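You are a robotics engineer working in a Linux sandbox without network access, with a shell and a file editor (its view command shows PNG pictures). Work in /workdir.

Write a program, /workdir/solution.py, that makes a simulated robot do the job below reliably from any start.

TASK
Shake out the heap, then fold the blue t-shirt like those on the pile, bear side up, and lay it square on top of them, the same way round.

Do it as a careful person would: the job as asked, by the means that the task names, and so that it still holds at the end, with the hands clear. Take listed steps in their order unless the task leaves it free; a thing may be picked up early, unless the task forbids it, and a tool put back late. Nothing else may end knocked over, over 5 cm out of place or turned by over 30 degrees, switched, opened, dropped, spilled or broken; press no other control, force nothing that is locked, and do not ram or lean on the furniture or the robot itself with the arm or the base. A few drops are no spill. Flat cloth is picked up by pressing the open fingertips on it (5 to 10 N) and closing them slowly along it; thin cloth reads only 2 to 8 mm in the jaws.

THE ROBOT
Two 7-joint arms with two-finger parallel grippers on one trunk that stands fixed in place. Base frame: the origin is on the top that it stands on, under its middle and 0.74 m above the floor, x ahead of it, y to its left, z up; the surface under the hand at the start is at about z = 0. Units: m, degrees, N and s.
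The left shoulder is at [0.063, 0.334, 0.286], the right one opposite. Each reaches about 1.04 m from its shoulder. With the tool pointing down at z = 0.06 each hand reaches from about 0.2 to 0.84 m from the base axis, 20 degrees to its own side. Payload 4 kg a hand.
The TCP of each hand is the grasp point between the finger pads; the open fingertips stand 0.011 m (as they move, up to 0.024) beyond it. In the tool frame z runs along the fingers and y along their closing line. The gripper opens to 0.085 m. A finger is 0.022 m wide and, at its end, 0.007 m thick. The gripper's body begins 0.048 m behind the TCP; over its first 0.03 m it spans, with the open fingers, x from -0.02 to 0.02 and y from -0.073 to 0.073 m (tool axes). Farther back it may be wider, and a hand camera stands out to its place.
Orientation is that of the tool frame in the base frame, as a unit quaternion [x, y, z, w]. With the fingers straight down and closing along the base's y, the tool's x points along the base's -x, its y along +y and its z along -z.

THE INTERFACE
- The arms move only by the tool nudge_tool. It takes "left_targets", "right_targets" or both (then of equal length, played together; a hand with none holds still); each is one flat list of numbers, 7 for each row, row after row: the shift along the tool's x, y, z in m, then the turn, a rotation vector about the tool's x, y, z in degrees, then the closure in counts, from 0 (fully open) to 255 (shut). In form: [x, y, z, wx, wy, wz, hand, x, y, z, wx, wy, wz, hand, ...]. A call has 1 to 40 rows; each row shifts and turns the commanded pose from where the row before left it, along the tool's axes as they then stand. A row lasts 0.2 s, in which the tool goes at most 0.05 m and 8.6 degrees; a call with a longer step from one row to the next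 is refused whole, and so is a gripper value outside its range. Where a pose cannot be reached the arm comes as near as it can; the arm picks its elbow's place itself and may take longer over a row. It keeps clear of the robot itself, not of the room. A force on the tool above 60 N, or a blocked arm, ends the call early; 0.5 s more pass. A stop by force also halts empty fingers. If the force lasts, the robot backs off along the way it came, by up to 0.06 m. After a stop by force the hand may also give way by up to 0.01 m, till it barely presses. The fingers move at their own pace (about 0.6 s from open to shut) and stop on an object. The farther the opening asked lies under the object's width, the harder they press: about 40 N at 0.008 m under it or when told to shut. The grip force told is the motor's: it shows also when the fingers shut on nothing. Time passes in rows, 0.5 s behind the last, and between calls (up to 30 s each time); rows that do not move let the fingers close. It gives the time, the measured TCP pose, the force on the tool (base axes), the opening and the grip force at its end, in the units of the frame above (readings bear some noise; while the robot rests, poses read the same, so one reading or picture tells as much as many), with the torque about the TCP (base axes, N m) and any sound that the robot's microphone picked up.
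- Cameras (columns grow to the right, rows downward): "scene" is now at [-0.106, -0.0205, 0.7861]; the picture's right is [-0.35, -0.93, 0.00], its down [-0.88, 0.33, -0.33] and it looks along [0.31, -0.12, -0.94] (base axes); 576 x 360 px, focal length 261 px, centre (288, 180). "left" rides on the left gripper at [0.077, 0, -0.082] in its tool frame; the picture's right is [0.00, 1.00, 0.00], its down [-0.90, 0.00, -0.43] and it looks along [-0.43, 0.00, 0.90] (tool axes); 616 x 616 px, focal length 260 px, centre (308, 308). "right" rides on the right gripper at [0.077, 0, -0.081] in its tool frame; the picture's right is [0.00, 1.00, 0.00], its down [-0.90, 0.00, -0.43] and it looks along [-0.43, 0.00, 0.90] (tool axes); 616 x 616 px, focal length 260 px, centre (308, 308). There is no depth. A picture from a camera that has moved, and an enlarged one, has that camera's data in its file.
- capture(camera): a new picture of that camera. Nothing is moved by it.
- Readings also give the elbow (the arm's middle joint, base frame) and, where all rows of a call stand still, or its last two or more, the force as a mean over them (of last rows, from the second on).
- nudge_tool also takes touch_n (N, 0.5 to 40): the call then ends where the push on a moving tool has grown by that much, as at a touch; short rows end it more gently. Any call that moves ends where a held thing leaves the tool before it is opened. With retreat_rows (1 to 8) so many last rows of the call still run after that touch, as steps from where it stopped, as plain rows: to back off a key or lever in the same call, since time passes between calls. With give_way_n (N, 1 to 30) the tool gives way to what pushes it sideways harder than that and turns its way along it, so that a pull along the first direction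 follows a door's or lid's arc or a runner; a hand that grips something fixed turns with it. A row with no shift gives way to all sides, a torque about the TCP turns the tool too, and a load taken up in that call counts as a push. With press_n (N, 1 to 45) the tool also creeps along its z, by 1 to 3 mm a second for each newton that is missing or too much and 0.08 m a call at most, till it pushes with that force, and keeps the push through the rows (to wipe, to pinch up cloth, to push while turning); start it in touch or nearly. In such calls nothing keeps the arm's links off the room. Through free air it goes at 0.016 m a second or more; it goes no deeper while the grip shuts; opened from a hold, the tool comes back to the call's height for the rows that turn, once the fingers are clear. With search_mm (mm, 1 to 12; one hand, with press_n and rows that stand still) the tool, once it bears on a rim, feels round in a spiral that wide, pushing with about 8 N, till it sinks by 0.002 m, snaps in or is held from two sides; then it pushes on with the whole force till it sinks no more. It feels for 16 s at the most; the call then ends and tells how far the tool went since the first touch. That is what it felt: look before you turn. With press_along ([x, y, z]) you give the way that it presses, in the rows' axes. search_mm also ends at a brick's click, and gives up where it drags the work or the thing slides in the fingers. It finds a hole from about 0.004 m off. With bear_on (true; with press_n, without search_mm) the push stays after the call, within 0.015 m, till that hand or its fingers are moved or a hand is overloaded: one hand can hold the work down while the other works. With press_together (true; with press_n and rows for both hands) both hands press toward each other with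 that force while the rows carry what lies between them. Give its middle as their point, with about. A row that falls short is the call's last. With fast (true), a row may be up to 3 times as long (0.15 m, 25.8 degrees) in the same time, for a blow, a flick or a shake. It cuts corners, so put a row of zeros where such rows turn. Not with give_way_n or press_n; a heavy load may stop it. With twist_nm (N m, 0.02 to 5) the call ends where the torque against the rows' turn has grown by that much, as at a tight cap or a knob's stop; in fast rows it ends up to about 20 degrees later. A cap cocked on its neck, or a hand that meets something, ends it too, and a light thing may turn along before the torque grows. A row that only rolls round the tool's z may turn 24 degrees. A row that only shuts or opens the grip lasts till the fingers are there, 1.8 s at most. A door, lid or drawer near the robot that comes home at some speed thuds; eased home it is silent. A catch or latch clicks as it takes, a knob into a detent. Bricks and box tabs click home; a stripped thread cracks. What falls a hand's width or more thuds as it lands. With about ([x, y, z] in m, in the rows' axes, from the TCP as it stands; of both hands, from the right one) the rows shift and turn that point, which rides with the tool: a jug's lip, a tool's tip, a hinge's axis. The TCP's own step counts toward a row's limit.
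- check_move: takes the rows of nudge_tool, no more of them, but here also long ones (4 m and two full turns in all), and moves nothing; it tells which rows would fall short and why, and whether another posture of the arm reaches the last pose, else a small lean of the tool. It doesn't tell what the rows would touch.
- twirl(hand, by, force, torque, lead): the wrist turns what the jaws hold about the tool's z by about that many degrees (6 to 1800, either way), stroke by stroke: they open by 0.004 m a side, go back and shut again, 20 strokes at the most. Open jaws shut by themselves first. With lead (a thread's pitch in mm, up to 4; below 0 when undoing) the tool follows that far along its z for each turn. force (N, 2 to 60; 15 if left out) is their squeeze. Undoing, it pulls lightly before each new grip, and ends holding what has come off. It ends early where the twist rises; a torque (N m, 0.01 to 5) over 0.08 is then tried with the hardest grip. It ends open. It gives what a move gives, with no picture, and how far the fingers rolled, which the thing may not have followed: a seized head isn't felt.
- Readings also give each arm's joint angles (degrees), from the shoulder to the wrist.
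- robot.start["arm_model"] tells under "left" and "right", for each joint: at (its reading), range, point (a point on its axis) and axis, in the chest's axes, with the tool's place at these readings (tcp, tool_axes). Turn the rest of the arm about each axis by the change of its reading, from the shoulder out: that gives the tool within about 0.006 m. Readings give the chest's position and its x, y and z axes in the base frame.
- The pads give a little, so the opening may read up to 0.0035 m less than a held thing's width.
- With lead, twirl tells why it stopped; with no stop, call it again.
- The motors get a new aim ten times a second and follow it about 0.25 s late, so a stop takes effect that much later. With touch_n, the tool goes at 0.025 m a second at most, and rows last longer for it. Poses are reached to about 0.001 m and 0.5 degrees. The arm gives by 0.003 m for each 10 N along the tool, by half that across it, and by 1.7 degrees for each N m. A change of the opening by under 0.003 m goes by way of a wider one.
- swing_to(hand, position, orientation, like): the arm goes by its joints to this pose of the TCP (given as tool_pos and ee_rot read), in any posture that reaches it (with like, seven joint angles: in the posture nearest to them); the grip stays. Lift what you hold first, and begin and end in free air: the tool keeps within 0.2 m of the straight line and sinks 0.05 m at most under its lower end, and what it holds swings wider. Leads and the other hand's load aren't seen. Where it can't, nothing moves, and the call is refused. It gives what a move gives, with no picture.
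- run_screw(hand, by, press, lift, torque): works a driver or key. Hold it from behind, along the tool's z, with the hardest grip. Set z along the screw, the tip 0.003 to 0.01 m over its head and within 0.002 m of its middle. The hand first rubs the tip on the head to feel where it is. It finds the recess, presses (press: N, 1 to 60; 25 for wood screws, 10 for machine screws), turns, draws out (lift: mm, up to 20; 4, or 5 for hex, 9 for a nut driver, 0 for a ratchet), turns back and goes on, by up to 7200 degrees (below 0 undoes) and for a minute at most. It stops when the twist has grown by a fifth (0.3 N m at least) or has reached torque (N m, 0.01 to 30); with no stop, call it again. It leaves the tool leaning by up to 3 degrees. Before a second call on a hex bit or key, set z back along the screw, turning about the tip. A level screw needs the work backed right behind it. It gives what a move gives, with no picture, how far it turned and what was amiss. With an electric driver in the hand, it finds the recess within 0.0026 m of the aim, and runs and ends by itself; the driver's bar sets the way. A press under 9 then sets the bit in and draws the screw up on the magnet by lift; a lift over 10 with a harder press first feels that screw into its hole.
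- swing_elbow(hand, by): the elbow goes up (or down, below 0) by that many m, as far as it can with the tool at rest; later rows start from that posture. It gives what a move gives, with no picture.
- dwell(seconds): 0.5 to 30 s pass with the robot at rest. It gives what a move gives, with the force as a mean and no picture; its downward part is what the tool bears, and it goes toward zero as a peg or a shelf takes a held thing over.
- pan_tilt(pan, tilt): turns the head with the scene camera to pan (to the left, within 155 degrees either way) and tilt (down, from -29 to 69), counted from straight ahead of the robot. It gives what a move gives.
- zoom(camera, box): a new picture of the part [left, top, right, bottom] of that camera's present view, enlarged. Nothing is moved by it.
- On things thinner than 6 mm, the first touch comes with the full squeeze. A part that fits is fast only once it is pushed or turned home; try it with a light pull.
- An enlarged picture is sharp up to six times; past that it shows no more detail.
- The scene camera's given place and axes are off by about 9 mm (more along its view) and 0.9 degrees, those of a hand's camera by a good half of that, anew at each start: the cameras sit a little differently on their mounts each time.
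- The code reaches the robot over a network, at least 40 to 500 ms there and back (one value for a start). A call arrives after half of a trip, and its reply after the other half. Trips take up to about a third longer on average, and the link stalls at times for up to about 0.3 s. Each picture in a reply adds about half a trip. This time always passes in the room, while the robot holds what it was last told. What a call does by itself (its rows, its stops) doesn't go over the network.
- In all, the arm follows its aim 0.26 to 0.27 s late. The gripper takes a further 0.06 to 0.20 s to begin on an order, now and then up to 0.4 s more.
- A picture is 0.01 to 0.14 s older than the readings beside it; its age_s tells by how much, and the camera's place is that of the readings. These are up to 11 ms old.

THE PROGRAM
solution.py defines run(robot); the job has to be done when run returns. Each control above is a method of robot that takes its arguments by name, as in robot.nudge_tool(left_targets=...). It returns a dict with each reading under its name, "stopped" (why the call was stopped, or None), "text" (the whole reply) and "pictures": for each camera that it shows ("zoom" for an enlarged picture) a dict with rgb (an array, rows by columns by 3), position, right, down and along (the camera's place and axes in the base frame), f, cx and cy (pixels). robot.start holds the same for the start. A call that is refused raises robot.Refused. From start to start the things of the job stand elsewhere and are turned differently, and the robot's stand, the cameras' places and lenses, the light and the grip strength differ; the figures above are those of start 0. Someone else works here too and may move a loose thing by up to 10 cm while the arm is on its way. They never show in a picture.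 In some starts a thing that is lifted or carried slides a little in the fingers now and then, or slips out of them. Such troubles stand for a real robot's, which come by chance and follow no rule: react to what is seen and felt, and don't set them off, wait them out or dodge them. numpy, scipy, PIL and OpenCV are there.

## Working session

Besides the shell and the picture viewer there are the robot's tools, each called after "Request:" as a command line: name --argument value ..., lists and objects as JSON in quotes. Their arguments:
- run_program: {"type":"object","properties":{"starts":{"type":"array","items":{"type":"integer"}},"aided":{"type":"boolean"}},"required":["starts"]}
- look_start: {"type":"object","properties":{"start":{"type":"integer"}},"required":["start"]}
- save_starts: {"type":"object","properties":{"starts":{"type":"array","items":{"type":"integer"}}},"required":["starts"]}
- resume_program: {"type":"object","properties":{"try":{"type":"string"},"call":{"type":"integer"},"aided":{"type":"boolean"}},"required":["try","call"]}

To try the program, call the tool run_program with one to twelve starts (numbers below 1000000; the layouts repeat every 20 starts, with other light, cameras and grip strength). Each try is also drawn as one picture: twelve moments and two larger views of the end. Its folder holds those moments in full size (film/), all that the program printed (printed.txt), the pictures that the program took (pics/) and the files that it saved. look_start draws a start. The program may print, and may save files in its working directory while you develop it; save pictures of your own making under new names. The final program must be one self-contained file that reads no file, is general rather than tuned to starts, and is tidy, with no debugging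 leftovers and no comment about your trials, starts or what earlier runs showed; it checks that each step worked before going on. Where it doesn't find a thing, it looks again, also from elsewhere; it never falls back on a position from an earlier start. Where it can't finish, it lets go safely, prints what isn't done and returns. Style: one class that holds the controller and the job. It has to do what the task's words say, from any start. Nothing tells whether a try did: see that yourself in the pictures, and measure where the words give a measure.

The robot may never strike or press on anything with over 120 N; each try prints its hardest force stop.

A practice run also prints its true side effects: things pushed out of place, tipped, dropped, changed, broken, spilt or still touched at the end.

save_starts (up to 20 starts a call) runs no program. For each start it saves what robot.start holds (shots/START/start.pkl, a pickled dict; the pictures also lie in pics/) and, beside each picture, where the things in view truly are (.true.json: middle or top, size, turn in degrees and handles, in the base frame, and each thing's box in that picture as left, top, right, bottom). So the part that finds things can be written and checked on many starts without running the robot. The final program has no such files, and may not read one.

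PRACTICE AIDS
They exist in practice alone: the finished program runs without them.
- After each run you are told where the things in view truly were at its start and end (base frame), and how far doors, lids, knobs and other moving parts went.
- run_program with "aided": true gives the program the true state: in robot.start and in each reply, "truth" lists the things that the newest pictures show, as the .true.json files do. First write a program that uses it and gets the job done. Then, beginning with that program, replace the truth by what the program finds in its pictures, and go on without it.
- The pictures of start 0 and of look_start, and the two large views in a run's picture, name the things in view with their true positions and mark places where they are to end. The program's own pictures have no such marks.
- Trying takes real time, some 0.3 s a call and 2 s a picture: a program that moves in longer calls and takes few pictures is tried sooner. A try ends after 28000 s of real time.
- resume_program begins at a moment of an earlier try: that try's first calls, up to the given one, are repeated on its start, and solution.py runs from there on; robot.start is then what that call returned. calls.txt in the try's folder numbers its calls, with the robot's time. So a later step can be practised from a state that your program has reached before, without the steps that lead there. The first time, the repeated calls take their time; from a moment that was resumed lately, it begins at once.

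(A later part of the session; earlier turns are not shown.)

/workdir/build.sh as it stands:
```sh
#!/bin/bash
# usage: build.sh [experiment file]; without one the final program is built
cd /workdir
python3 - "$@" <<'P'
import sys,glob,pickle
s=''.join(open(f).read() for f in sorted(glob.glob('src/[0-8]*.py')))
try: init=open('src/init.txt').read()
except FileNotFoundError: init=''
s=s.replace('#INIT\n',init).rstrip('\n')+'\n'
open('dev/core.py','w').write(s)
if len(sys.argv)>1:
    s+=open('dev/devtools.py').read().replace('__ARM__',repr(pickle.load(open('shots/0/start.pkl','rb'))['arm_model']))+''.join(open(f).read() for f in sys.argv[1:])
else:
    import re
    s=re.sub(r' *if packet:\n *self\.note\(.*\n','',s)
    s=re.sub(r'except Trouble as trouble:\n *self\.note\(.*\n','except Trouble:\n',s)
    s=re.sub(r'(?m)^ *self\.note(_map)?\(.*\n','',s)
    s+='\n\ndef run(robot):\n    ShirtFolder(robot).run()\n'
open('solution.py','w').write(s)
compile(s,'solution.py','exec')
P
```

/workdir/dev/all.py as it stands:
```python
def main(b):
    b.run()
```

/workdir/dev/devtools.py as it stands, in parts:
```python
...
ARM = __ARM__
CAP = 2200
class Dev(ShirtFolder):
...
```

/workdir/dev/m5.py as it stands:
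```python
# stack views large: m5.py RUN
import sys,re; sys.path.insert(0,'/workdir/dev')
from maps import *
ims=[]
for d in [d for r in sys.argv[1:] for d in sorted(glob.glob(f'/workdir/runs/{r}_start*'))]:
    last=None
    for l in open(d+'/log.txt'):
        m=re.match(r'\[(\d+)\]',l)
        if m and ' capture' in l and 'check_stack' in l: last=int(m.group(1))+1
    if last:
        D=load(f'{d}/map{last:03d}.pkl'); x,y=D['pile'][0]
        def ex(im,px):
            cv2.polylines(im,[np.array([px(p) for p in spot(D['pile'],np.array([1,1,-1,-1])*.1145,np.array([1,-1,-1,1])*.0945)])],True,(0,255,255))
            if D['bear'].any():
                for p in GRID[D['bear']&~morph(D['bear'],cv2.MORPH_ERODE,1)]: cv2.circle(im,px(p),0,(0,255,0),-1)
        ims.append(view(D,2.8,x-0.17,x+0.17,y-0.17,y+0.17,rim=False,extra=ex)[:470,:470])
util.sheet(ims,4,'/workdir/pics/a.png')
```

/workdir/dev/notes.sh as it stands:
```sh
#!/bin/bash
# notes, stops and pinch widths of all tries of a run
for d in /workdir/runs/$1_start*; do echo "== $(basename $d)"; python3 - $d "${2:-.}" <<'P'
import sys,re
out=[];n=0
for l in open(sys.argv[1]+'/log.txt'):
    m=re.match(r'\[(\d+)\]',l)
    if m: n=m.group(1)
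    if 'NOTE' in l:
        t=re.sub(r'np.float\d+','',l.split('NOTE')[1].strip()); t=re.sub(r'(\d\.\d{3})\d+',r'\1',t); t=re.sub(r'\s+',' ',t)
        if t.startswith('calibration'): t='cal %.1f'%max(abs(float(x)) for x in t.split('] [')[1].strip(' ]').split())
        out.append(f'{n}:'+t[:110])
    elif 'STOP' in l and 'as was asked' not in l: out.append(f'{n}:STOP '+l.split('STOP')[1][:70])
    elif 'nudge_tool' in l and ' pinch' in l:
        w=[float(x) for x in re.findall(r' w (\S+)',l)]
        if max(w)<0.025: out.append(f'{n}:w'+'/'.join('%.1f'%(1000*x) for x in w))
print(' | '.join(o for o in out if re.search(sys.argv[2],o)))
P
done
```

```bash
cd /workdir; grep -v swing_ runs/038_start249/log.txt | sed 's/ q \[[^]]*\]//g' | cut -c1-420
```

```text
[1] capture real 0.5 t=257.7 capture<restore
   truth {'own_corners': [[0.568, 0.153, 0.018], [0.561, -0.151, 0.023], [0.271, -0.241, 0.002], [0.281, 0.204, 0.013]], 'neck': [0.175, -0.018, 0.004], 'lies_open': 0.91, 'top_z': 0.031}
[2] zoom real 0.5 t=257.7 close_up<look
   truth {'own_corners': [[0.568, 0.153, 0.018], [0.561, -0.151, 0.023], [0.271, -0.241, 0.002], [0.281, 0.204, 0.013]], 'neck': [0.175, -0.018, 0.004], 'lies_open': 0.91, 'top_z': 0.031}
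   plan room 0.026 under way False lean 2 cpu 0.29
   route 3 cpu 0.08
   route 3 cpu 0.07
[13] nudge_tool real 1.9 t=284.6 pinch<shake_out | l [0.5607, 0.0306, 0.0299] w 0.0385 F [-0.4, 1.1, -1.0] m 0.028 e 1.0 | r [0.5607, -0.1431, 0.0283] w 0.0384 F [0.3, -0.2, -0.5] m 0.029 e 1.6
[14] nudge_tool real 13.0 t=289.2 pinch<shake_out | l [0.569, 0.0308, 0.027] w 0.0001 F [-0.7, 2.6, 7.7] m 0.020 e 8.5 | r [0.5665, -0.1426, 0.0274] w 0.0041 F [-0.7, 1.7, 6.6] m 0.023 e 5.7
[15] nudge_tool real 6.1 t=291.2 pinch<shake_out | l [0.5593, 0.0299, 0.0262] w 0.0391 F [-0.1, 0.7, 2.3] m 0.030 e 3.3
[16] nudge_tool real 26.1 t=298.6 pinch<shake_out | l [0.5639, 0.0284, 0.0267] w 0.0069 F [0.1, -0.4, 10.7] m 0.024 e 4.3
[17] nudge_tool real 6.3 t=300.4 shake_out | l [0.5608, 0.0394, 0.166] w 0.0035 F [0.3, -1.2, 0.1] m 0.028 e 5.8 | r [0.5611, -0.1474, 0.1715] w 0.0036 F [0.7, 1.0, -0.2] m 0.029 e 3.2
[18] nudge_tool real 23.0 t=308.4 shake_out STOP stopped in row 7 (right hand): the force on the tool changed by as much as was asked; the commanded pose now lies on the row's line, as far along as the tool got | l [0.4801, 0.0791, 0.3093] w 0.0035 F [-0.2, -7.9, -0.1] m 0.039 e 179.2 | r [0.4817, -0.1463, 0.3121] w 0.0039 F [-0.6, 8.8, -0.1] m 0.038 e 170.3
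   NOTE trouble stopped in row 7 (right hand): the force on the tool changed by as much as was asked; the commanded pose now lies on the row's line, as far along as the tool got
[19] nudge_tool real 9.3 t=311.0 recover | l [0.3967, 0.0873, 0.052] w 0.0035 F [-0.8, -3.8, 1.4] m 0.056 e 4.2 | r [0.3944, -0.1075, 0.051] w 0.0035 F [0.6, 3.0, -0.5] m 0.051 e 3.7
[20] nudge_tool real 5.0 t=312.3 recover | l [0.3964, 0.0895, 0.0499] w 0.0251 F [0.5, 0.3, 0.9] m 0.056 e 6.3 | r [0.3944, -0.1085, 0.0505] w 0.0245 F [0.0, -0.1, -0.2] m 0.052 e 4.9
[21] nudge_tool real 7.2 t=314.4 let_go<recover | l [0.3951, 0.0875, 0.1512] w 0.0251 F [0.0, -0.6, -0.3] m 0.069 e 3.8 | r [0.3943, -0.1085, 0.1503] w 0.0245 F [0.1, -0.6, 0.3] m 0.065 e 4.9
   route 2 cpu 0.04
[26] zoom real 0.6 t=323.1 close_up<look
   truth {'own_corners': [[0.389, 0.073, 0.014], [0.402, -0.102, 0.041], [0.488, -0.178, 0.006], [0.45, 0.167, 0.014]], 'neck': [0.315, -0.026, 0.004], 'lies_open': 0.29, 'top_z': 0.061}
```

```bash
cd /workdir && sed -i 's/^CAP = 2200/CAP = 2600/' dev/devtools.py && ./build.sh dev/all.py && cat dev/moved.py && python3 dev/moved.py 2>&1 | tail -20
```

```text
import sys,re,glob,pickle,numpy as np
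for d in sorted(glob.glob(f'/workdir/runs/{sys.argv[1]}_start*')):
    T={}
    for f in sorted(glob.glob(d+'/map*.pkl')):
        for i,t in enumerate(pickle.load(open(f,'rb'))['truth'] or []):
            if t['name']!='blue t-shirt':
                key=t['name'][:8]+str(round(t['centre'][2],2)); p=np.array(t['centre'][:2])
                if key not in T or np.linalg.norm(T[key][-1][1]-p)>0.003: T.setdefault(key,[]).append((f[-7:-4],p.tolist(),t.get('yaw')))
    print(d.split('/')[-1],{k:v for k,v in T.items() if len(v)>1}, [ (v[0][1],v[0][2]) for k,v in T.items() if k=='folded b0.04'])
Traceback (most recent call last):
  File "/workdir/dev/moved.py", line 2, in <module>
    for d in sorted(glob.glob(f'/workdir/runs/{sys.argv[1]}_start*')):
                                               ~~~~~~~~^^^
IndexError: list index out of range
```

Request:
run_program --starts '[252,253,254,255,256,257,258,259,261,263,264,267]' --aided true

```text
start 252: the program ran to its end; ended at 720 s after 305 calls; force stops 0; side effects: none; picture: runs/039_start252/film.png
truly, at the start (base frame, m): blue t-shirt middle [0.041, -0.137, 0.032], its own corners (two of the hem, then the upper outer ends) [[0.046, -0.216, 0.001], [0.036, -0.144, 0.001], [0.139, -0.088, 0.001], [-0.036, -0.192, 0.001]], the middle of its top edge [0.063, -0.053, 0.005], 21% lying open
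truly, at the end (base frame, m): blue t-shirt middle [-0.013, -0.559, 0.065], its own corners (two of the hem, then the upper outer ends) [[0.076, -0.531, 0.061], [0.083, -0.597, 0.069], [-0.04, -0.546, 0.059], [-0.019, -0.533, 0.056]], the middle of its top edge [0.102, -0.56, 0.053], 28% lying open; guest towel middle [0.297, 0.399, 0.023], its own corners [[0.422, 0.428, 0.001], [0.309, 0.441, 0.004], [0.151, 0.456, 0.003], [0.284, 0.357, 0.017]], 18% lying open; folded blue t-shirt middle [-0.001, -0.572, 0.04], turned -91.0 degrees; folded blue t-shirt middle [0.009, -0.57, 0.019], turned -94.0 degrees; stacking board middle [0.004, -0.568, 0.005], turned -92.0 degrees

start 253: the program ran to its end; ended at 627 s after 283 calls; force stops 0; side effects: none; picture: runs/039_start253/film.png
truly, at the start (base frame, m): blue t-shirt middle [0.041, -0.137, 0.032], its own corners (two of the hem, then the upper outer ends) [[0.046, -0.216, 0.001], [0.036, -0.144, 0.001], [0.139, -0.088, 0.001], [-0.036, -0.192, 0.001]], the middle of its top edge [0.063, -0.053, 0.005], 21% lying open; folded blue t-shirt middle [0.074, -0.551, 0.04], turned -76.0 degrees; folded blue t-shirt middle [0.084, -0.539, 0.019], turned -78.0 degrees; stacking board middle [0.078, -0.546, 0.005], turned -77.0 degrees
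truly, at the end (base frame, m): blue t-shirt middle [0.084, -0.557, 0.065], its own corners (two of the hem, then the upper outer ends) [[0.177, -0.49, 0.064], [0.195, -0.601, 0.057], [0.087, -0.55, 0.061], [0.104, -0.443, 0.041]], the middle of its top edge [0.18, -0.541, 0.07], 28% lying open; guest towel middle [0.297, 0.399, 0.023], its own corners [[0.422, 0.428, 0.001], [0.309, 0.441, 0.004], [0.151, 0.456, 0.003], [0.284, 0.357, 0.017]], 18% lying open; folded blue t-shirt middle [0.082, -0.539, 0.019], turned -79.0 degrees; folded blue t-shirt middle [0.063, -0.553, 0.04], turned -79.0 degrees; stacking board middle [0.078, -0.546, 0.005], turned -77.0 degrees

start 254: the program ran to its end; ended at 2169 s after 796 calls; force stops 0; side effects: none; picture: runs/039_start254/film.png
truly, at the start (base frame, m): blue t-shirt middle [0.159, -0.043, 0.032], its own corners (two of the hem, then the upper outer ends) [[0.155, 0.036, 0.001], [0.164, -0.036, 0.001], [0.061, -0.092, 0.001], [0.236, 0.012, 0.001]], the middle of its top edge [0.137, -0.127, 0.005], 20% lying open; folded blue t-shirt middle [0.194, -0.525, 0.04], turned -91.0 degrees; folded blue t-shirt middle [0.204, -0.523, 0.019], turned -94.0 degrees; stacking board middle [0.199, -0.52, 0.005], turned -93.0 degrees
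truly, at the end (base frame, m): blue t-shirt middle [0.207, -0.523, 0.065], its own corners (two of the hem, then the upper outer ends) [[0.31, -0.47, 0.058], [0.319, -0.609, 0.048], [0.172, -0.542, 0.055], [0.18, -0.46, 0.059]], the middle of its top edge [0.315, -0.536, 0.061], 28% lying open; guest towel middle [0.397, 0.499, 0.023], its own corners [[0.522, 0.528, 0.001], [0.409, 0.541, 0.004], [0.251, 0.556, 0.003], [0.384, 0.457, 0.017]], 18% lying open; folded blue t-shirt middle [0.193, -0.525, 0.04], turned -91.0 degrees; folded blue t-shirt middle [0.204, -0.523, 0.019], turned -94.0 degrees; stacking board middle [0.199, -0.52, 0.005], turned -93.0 degrees

start 255: the program ran to its end; ended at 683 s after 293 calls; force stops 0; side effects: none; picture: runs/039_start255/film.png
truly, at the start (base frame, m): blue t-shirt middle [0.041, -0.137, 0.032], its own corners (two of the hem, then the upper outer ends) [[0.046, -0.216, 0.001], [0.036, -0.144, 0.001], [0.139, -0.088, 0.001], [-0.036, -0.192, 0.001]], the middle of its top edge [0.063, -0.053, 0.005], 21% lying open
truly, at the end (base frame, m): blue t-shirt middle [-0.005, -0.572, 0.064], its own corners (two of the hem, then the upper outer ends) [[0.082, -0.558, 0.062], [0.071, -0.602, 0.061], [-0.016, -0.587, 0.063], [0.016, -0.558, 0.06]], the middle of its top edge [0.1, -0.566, 0.072], 29% lying open; guest towel middle [0.297, 0.399, 0.023], its own corners [[0.422, 0.428, 0.001], [0.309, 0.441, 0.004], [0.151, 0.456, 0.003], [0.284, 0.357, 0.017]], 18% lying open; folded blue t-shirt middle [-0.007, -0.575, 0.04], turned -87.0 degrees; folded blue t-shirt middle [0.004, -0.57, 0.019], turned -90.0 degrees; stacking board middle [-0.002, -0.57, 0.005], turned -88.0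 degrees

start 256: the program ran to its end; ended at 413 s after 197 calls; force stops 0; side effects: none; picture: runs/039_start256/film.png
truly, at the start (base frame, m): blue t-shirt middle [0.191, -0.187, 0.032], its own corners (two of the hem, then the upper outer ends) [[0.196, -0.266, 0.001], [0.186, -0.194, 0.001], [0.289, -0.137, 0.001], [0.114, -0.242, 0.001]], the middle of its top edge [0.213, -0.103, 0.005], 21% lying open; folded blue t-shirt middle [0.135, -0.613, 0.04], turned -65.0 degrees; folded blue t-shirt middle [0.142, -0.607, 0.019], turned -68.0 degrees; stacking board middle [0.138, -0.607, 0.005], turned -66.0 degrees
truly, at the end (base frame, m): blue t-shirt middle [0.138, -0.613, 0.065], its own corners (two of the hem, then the upper outer ends) [[0.197, -0.554, 0.056], [0.229, -0.586, 0.066], [0.152, -0.608, 0.059], [0.108, -0.591, 0.056]], the middle of its top edge [0.252, -0.576, 0.057], 30% lying open; guest towel middle [0.447, 0.349, 0.023], its own corners [[0.572, 0.378, 0.001], [0.459, 0.391, 0.004], [0.301, 0.406, 0.003], [0.434, 0.307, 0.017]], 18% lying open; folded blue t-shirt middle [0.135, -0.613, 0.04], turned -65.0 degrees; folded blue t-shirt middle [0.142, -0.607, 0.019], turned -68.0 degrees; stacking board middle [0.138, -0.607, 0.005], turned -66.0 degrees

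start 257: the program ran to its end; ended at 571 s after 243 calls; force stops 0; side effects: none; picture: runs/039_start257/film.png
truly, at the start (base frame, m): blue t-shirt middle [0.041, -0.137, 0.032], its own corners (two of the hem, then the upper outer ends) [[0.046, -0.216, 0.001], [0.036, -0.144, 0.001], [0.139, -0.088, 0.001], [-0.036, -0.192, 0.001]], the middle of its top edge [0.063, -0.053, 0.005], 21% lying open; folded blue t-shirt middle [0.091, -0.591, 0.04], turned -72.0 degrees
truly, at the end (base frame, m): blue t-shirt middle [0.085, -0.59, 0.066], its own corners (two of the hem, then the upper outer ends) [[0.153, -0.557, 0.055], [0.193, -0.627, 0.06], [0.077, -0.58, 0.063], [0.071, -0.563, 0.061]], the middle of its top edge [0.193, -0.556, 0.055], 29% lying open; guest towel middle [0.297, 0.399, 0.023], its own corners [[0.422, 0.428, 0.001], [0.309, 0.441, 0.004], [0.151, 0.456, 0.003], [0.284, 0.357, 0.017]], 18% lying open; folded blue t-shirt middle [0.091, -0.591, 0.04], turned -72.0 degrees; folded blue t-shirt middle [0.1, -0.58, 0.019], turned -74.0 degrees; stacking board middle [0.094, -0.585, 0.005], turned -73.0 degrees

start 258: the program ran to its end; ended at 770 s after 300 calls; force stops 0; side effects: none; picture: runs/039_start258/film.png
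truly, at the start (base frame, m): blue t-shirt middle [0.041, -0.137, 0.032], its own corners (two of the hem, then the upper outer ends) [[0.046, -0.216, 0.001], [0.036, -0.144, 0.001], [0.139, -0.088, 0.001], [-0.036, -0.192, 0.001]], the middle of its top edge [0.063, -0.053, 0.005], 21% lying open
truly, at the end (base frame, m): blue t-shirt middle [-0.008, -0.592, 0.065], its own corners (two of the hem, then the upper outer ends) [[0.092, -0.577, 0.062], [0.049, -0.695, 0.061], [-0.078, -0.607, 0.072], [-0.023, -0.537, 0.06]], the middle of its top edge [0.088, -0.655, 0.056], 27% lying open; guest towel middle [0.297, 0.399, 0.023], its own corners [[0.422, 0.428, 0.001], [0.309, 0.441, 0.004], [0.151, 0.456, 0.003], [0.284, 0.357, 0.017]], 18% lying open; folded blue t-shirt middle [-0.012, -0.594, 0.04], turned -111.0 degrees; folded blue t-shirt middle [-0.003, -0.59, 0.019], turned -114.0 degrees; stacking board middle [-0.005, -0.592, 0.005], turned -113.0 degrees

start 259: the program ran to its end; ended at 1127 s after 427 calls; force stops 0; side effects: none; picture: runs/039_start259/film.png
truly, at the start (base frame, m): blue t-shirt middle [0.109, -0.093, 0.032], its own corners (two of the hem, then the upper outer ends) [[0.105, -0.014, 0.001], [0.114, -0.086, 0.001], [0.011, -0.142, 0.001], [0.186, -0.038, 0.001]], the middle of its top edge [0.087, -0.177, 0.005], 20% lying open; folded blue t-shirt middle [0.041, -0.554, 0.04], turned -77.0 degrees; folded blue t-shirt middle [0.051, -0.542, 0.019], turned -80.0 degrees; stacking board middle [0.045, -0.548, 0.005], turned -78.0 degrees
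truly, at the end (base frame, m): blue t-shirt middle [0.041, -0.561, 0.065], its own corners (two of the hem, then the upper outer ends) [[0.13, -0.526, 0.075], [0.161, -0.599, 0.059], [0.004, -0.631, 0.06], [0.015, -0.522, 0.06]], the middle of its top edge [0.132, -0.544, 0.077], 28% lying open; guest towel middle [0.347, 0.449, 0.023], its own corners [[0.472, 0.478, 0.001], [0.359, 0.49, 0.004], [0.201, 0.506, 0.003], [0.334, 0.406, 0.017]], 18% lying open; folded blue t-shirt middle [0.041, -0.554, 0.04], turned -77.0 degrees; folded blue t-shirt middle [0.051, -0.542, 0.019], turned -80.0 degrees; stacking board middle [0.045, -0.548, 0.005], turned -78.0 degrees

start 261: the program ran to its end; ended at 1371 s after 547 calls; force stops 0; side effects: none; picture: runs/039_start261/film.png
truly, at the start (base frame, m): blue t-shirt middle [0.041, -0.137, 0.032], its own corners (two of the hem, then the upper outer ends) [[0.046, -0.216, 0.001], [0.036, -0.144, 0.001], [0.139, -0.088, 0.001], [-0.036, -0.192, 0.001]], the middle of its top edge [0.063, -0.053, 0.005], 21% lying open; folded blue t-shirt middle [-0.011, -0.568, 0.04], turned -112.0 degrees
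truly, at the end (base frame, m): blue t-shirt middle [0.007, -0.582, 0.064], its own corners (two of the hem, then the upper outer ends) [[0.1, -0.596, 0.069], [0.095, -0.632, 0.065], [-0.028, -0.644, 0.07], [0.042, -0.526, 0.06]], the middle of its top edge [0.099, -0.625, 0.069], 28% lying open; guest towel middle [0.297, 0.399, 0.023], its own corners [[0.422, 0.428, 0.001], [0.309, 0.441, 0.004], [0.151, 0.456, 0.003], [0.284, 0.357, 0.017]], 18% lying open; folded blue t-shirt middle [-0.011, -0.568, 0.04], turned -112.0 degrees; folded blue t-shirt middle [-0.002, -0.564, 0.019], turned -114.0 degrees; stacking board middle [-0.004, -0.566, 0.005], turned -113.0 degrees

start 263: the program ran to its end; ended at 601 s after 240 calls; force stops 0; side effects: none; picture: runs/039_start263/film.png
truly, at the start (base frame, m): blue t-shirt middle [0.191, -0.187, 0.032], its own corners (two of the hem, then the upper outer ends) [[0.196, -0.266, 0.001], [0.186, -0.194, 0.001], [0.289, -0.137, 0.001], [0.114, -0.242, 0.001]], the middle of its top edge [0.213, -0.103, 0.005], 21% lying open; folded blue t-shirt middle [0.247, -0.611, 0.04], turned -119.0 degrees; folded blue t-shirt middle [0.255, -0.608, 0.019], turned -122.0 degrees; stacking board middle [0.253, -0.61, 0.005], turned -121.0 degrees
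truly, at the end (base frame, m): blue t-shirt middle [0.263, -0.614, 0.065], its own corners (two of the hem, then the upper outer ends) [[0.369, -0.634, 0.058], [0.327, -0.697, 0.059], [0.178, -0.679, 0.063], [0.34, -0.589, 0.052]], the middle of its top edge [0.351, -0.662, 0.067], 28% lying open; guest towel middle [0.447, 0.349, 0.023], its own corners [[0.572, 0.378, 0.001], [0.459, 0.391, 0.004], [0.301, 0.406, 0.003], [0.434, 0.307, 0.017]], 18% lying open; folded blue t-shirt middle [0.247, -0.611, 0.04], turned -119.0 degrees; folded blue t-shirt middle [0.255, -0.608, 0.019], turned -122.0 degrees; stacking board middle [0.253, -0.61, 0.005], turned -121.0 degrees

start 264: the program ran to its end; ended at 578 s after 272 calls; force stops 0; side effects: none; picture: runs/039_start264/film.png
truly, at the start (base frame, m): blue t-shirt middle [0.041, -0.137, 0.032], its own corners (two of the hem, then the upper outer ends) [[0.046, -0.216, 0.001], [0.036, -0.144, 0.001], [0.139, -0.088, 0.001], [-0.036, -0.192, 0.001]], the middle of its top edge [0.063, -0.053, 0.005], 21% lying open
truly, at the end (base frame, m): blue t-shirt middle [0.027, -0.583, 0.066], its own corners (two of the hem, then the upper outer ends) [[0.111, -0.611, 0.055], [0.083, -0.65, 0.054], [-0.018, -0.613, 0.062], [0.036, -0.526, 0.065]], the middle of its top edge [0.134, -0.637, 0.062], 28% lying open; guest towel middle [0.297, 0.399, 0.023], its own corners [[0.422, 0.428, 0.001], [0.309, 0.441, 0.004], [0.151, 0.456, 0.003], [0.284, 0.357, 0.017]], 18% lying open; folded blue t-shirt middle [0.025, -0.587, 0.04], turned -109.0 degrees; folded blue t-shirt middle [0.035, -0.584, 0.019], turned -112.0 degrees; stacking board middle [0.032, -0.584, 0.005], turned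 -111.0 degrees

start 267: the program ran to its end; ended at 1764 s after 719 calls; force stops 0; side effects: none; picture: runs/039_start267/film.png
truly, at the start (base frame, m): blue t-shirt middle [0.041, -0.137, 0.032], its own corners (two of the hem, then the upper outer ends) [[0.046, -0.216, 0.001], [0.036, -0.144, 0.001], [0.139, -0.088, 0.001], [-0.036, -0.192, 0.001]], the middle of its top edge [0.063, -0.053, 0.005], 21% lying open; folded blue t-shirt middle [-0.027, -0.576, 0.04], turned -75.0 degrees; folded blue t-shirt middle [-0.017, -0.563, 0.019], turned -78.0 degrees; stacking board middle [-0.023, -0.57, 0.005], turned -76.0 degrees
truly, at the end (base frame, m): blue t-shirt middle [-0.022, -0.571, 0.065], its own corners (two of the hem, then the upper outer ends) [[0.033, -0.491, 0.063], [0.086, -0.593, 0.065], [-0.076, -0.581, 0.058], [-0.038, -0.503, 0.068]], the middle of its top edge [0.092, -0.578, 0.067], 27% lying open; guest towel middle [0.297, 0.399, 0.023], its own corners [[0.422, 0.428, 0.001], [0.309, 0.441, 0.004], [0.151, 0.456, 0.003], [0.284, 0.357, 0.017]], 18% lying open; folded blue t-shirt middle [-0.027, -0.576, 0.04], turned -75.0 degrees; folded blue t-shirt middle [-0.017, -0.563, 0.019], turned -78.0 degrees; stacking board middle [-0.023, -0.57, 0.005], turned -76.0 degrees
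```

```bash
cd /workdir; dev/notes.sh 039 'STOP|trouble|again|sleeves|fill|stacked' | sed 's/; the com[a-z ]*//g' | cut -c1-1200; python3 dev/m5.py 039
```

```text
== 039_start252
193:sleeves | 263:fill 0.898 | 303:stacked -0.051 0.016 2.768 0.0
== 039_start253
173:sleeves | 240:fill 0.856 | 281:stacked -0.044 -0.010 -6.341 0.0
== 039_start254
114:STOP  stopped in row 12 (right hand): the held thing left the tool| 114:trouble stopped in row 12 (right hand): the held thing left the tool| 178:STOP  stopped in row 11 (right hand): the held thing left the tool| 178:trouble stopped in row 11 (right hand): the held thing left the tool| 260:sleeves | 309:trouble the arms have no room to go on | 321:again do_job the shirt did not fold as it should | 705:sleeves | 763:fill 0.909 | 794:stacked -0.024 -0.004 0.162 0.0
== 039_start255
186:sleeves | 254:fill 0.910 | 292:stacked -0.041 0.004 5.678 0.0
== 039_start256
100:sleeves | 155:fill 0.875 | 193:stacked -0.040 -0.008 -4.875 0.0
== 039_start257
130:sleeves | 202:fill 0.899 | 241:stacked -0.048 0.003 -6.925 0.0
== 039_start258
195:sleeves | 263:fill 0.913 | 297:stacked -0.026 0.003 -7.493 0.0
== 039_start259
121:STOP  stopped in row 4 (right hand): the held thing left the tool| 121:trouble stopped in row 4 (right hand): the held thing left the tool| 323:sleeves | 387:fill 0.935 | 426:stacked -0.042 0.009 4.225 0.0
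== 039_start261
185:sleeves | 259:fill 0.923 | 295:stacked -0.045 -0.011 -12.013 0.0 | 295:again do_job the folded shirt is not neat | 437:sleeves | 507:fill 0.942 | 545:stacked -0.032 -0.003 -2.156 0.0
== 039_start263
144:sleeves | 201:fill 0.886 | 236:stacked -0.036 0.004 2.458 0.0
== 039_start264
163:sleeves | 233:fill 0.890 | 270:stacked -0.041 0.006 -4.960 0.0
== 039_start267
171:sleeves | 243:fill 0.925 | 277:stacked -0.037 -0.015 -13.723 0.0 | 277:again do_job the folded shirt is not neat | 394:STOP  stopped in row 15 (right hand): the held thing left the tool| 394:trouble stopped in row 15 (right hand): the held thing left the tool| 599:sleeves | 667:fill 0.925 | 717:stacked -0.024 -0.023 -6.204 0.0
```

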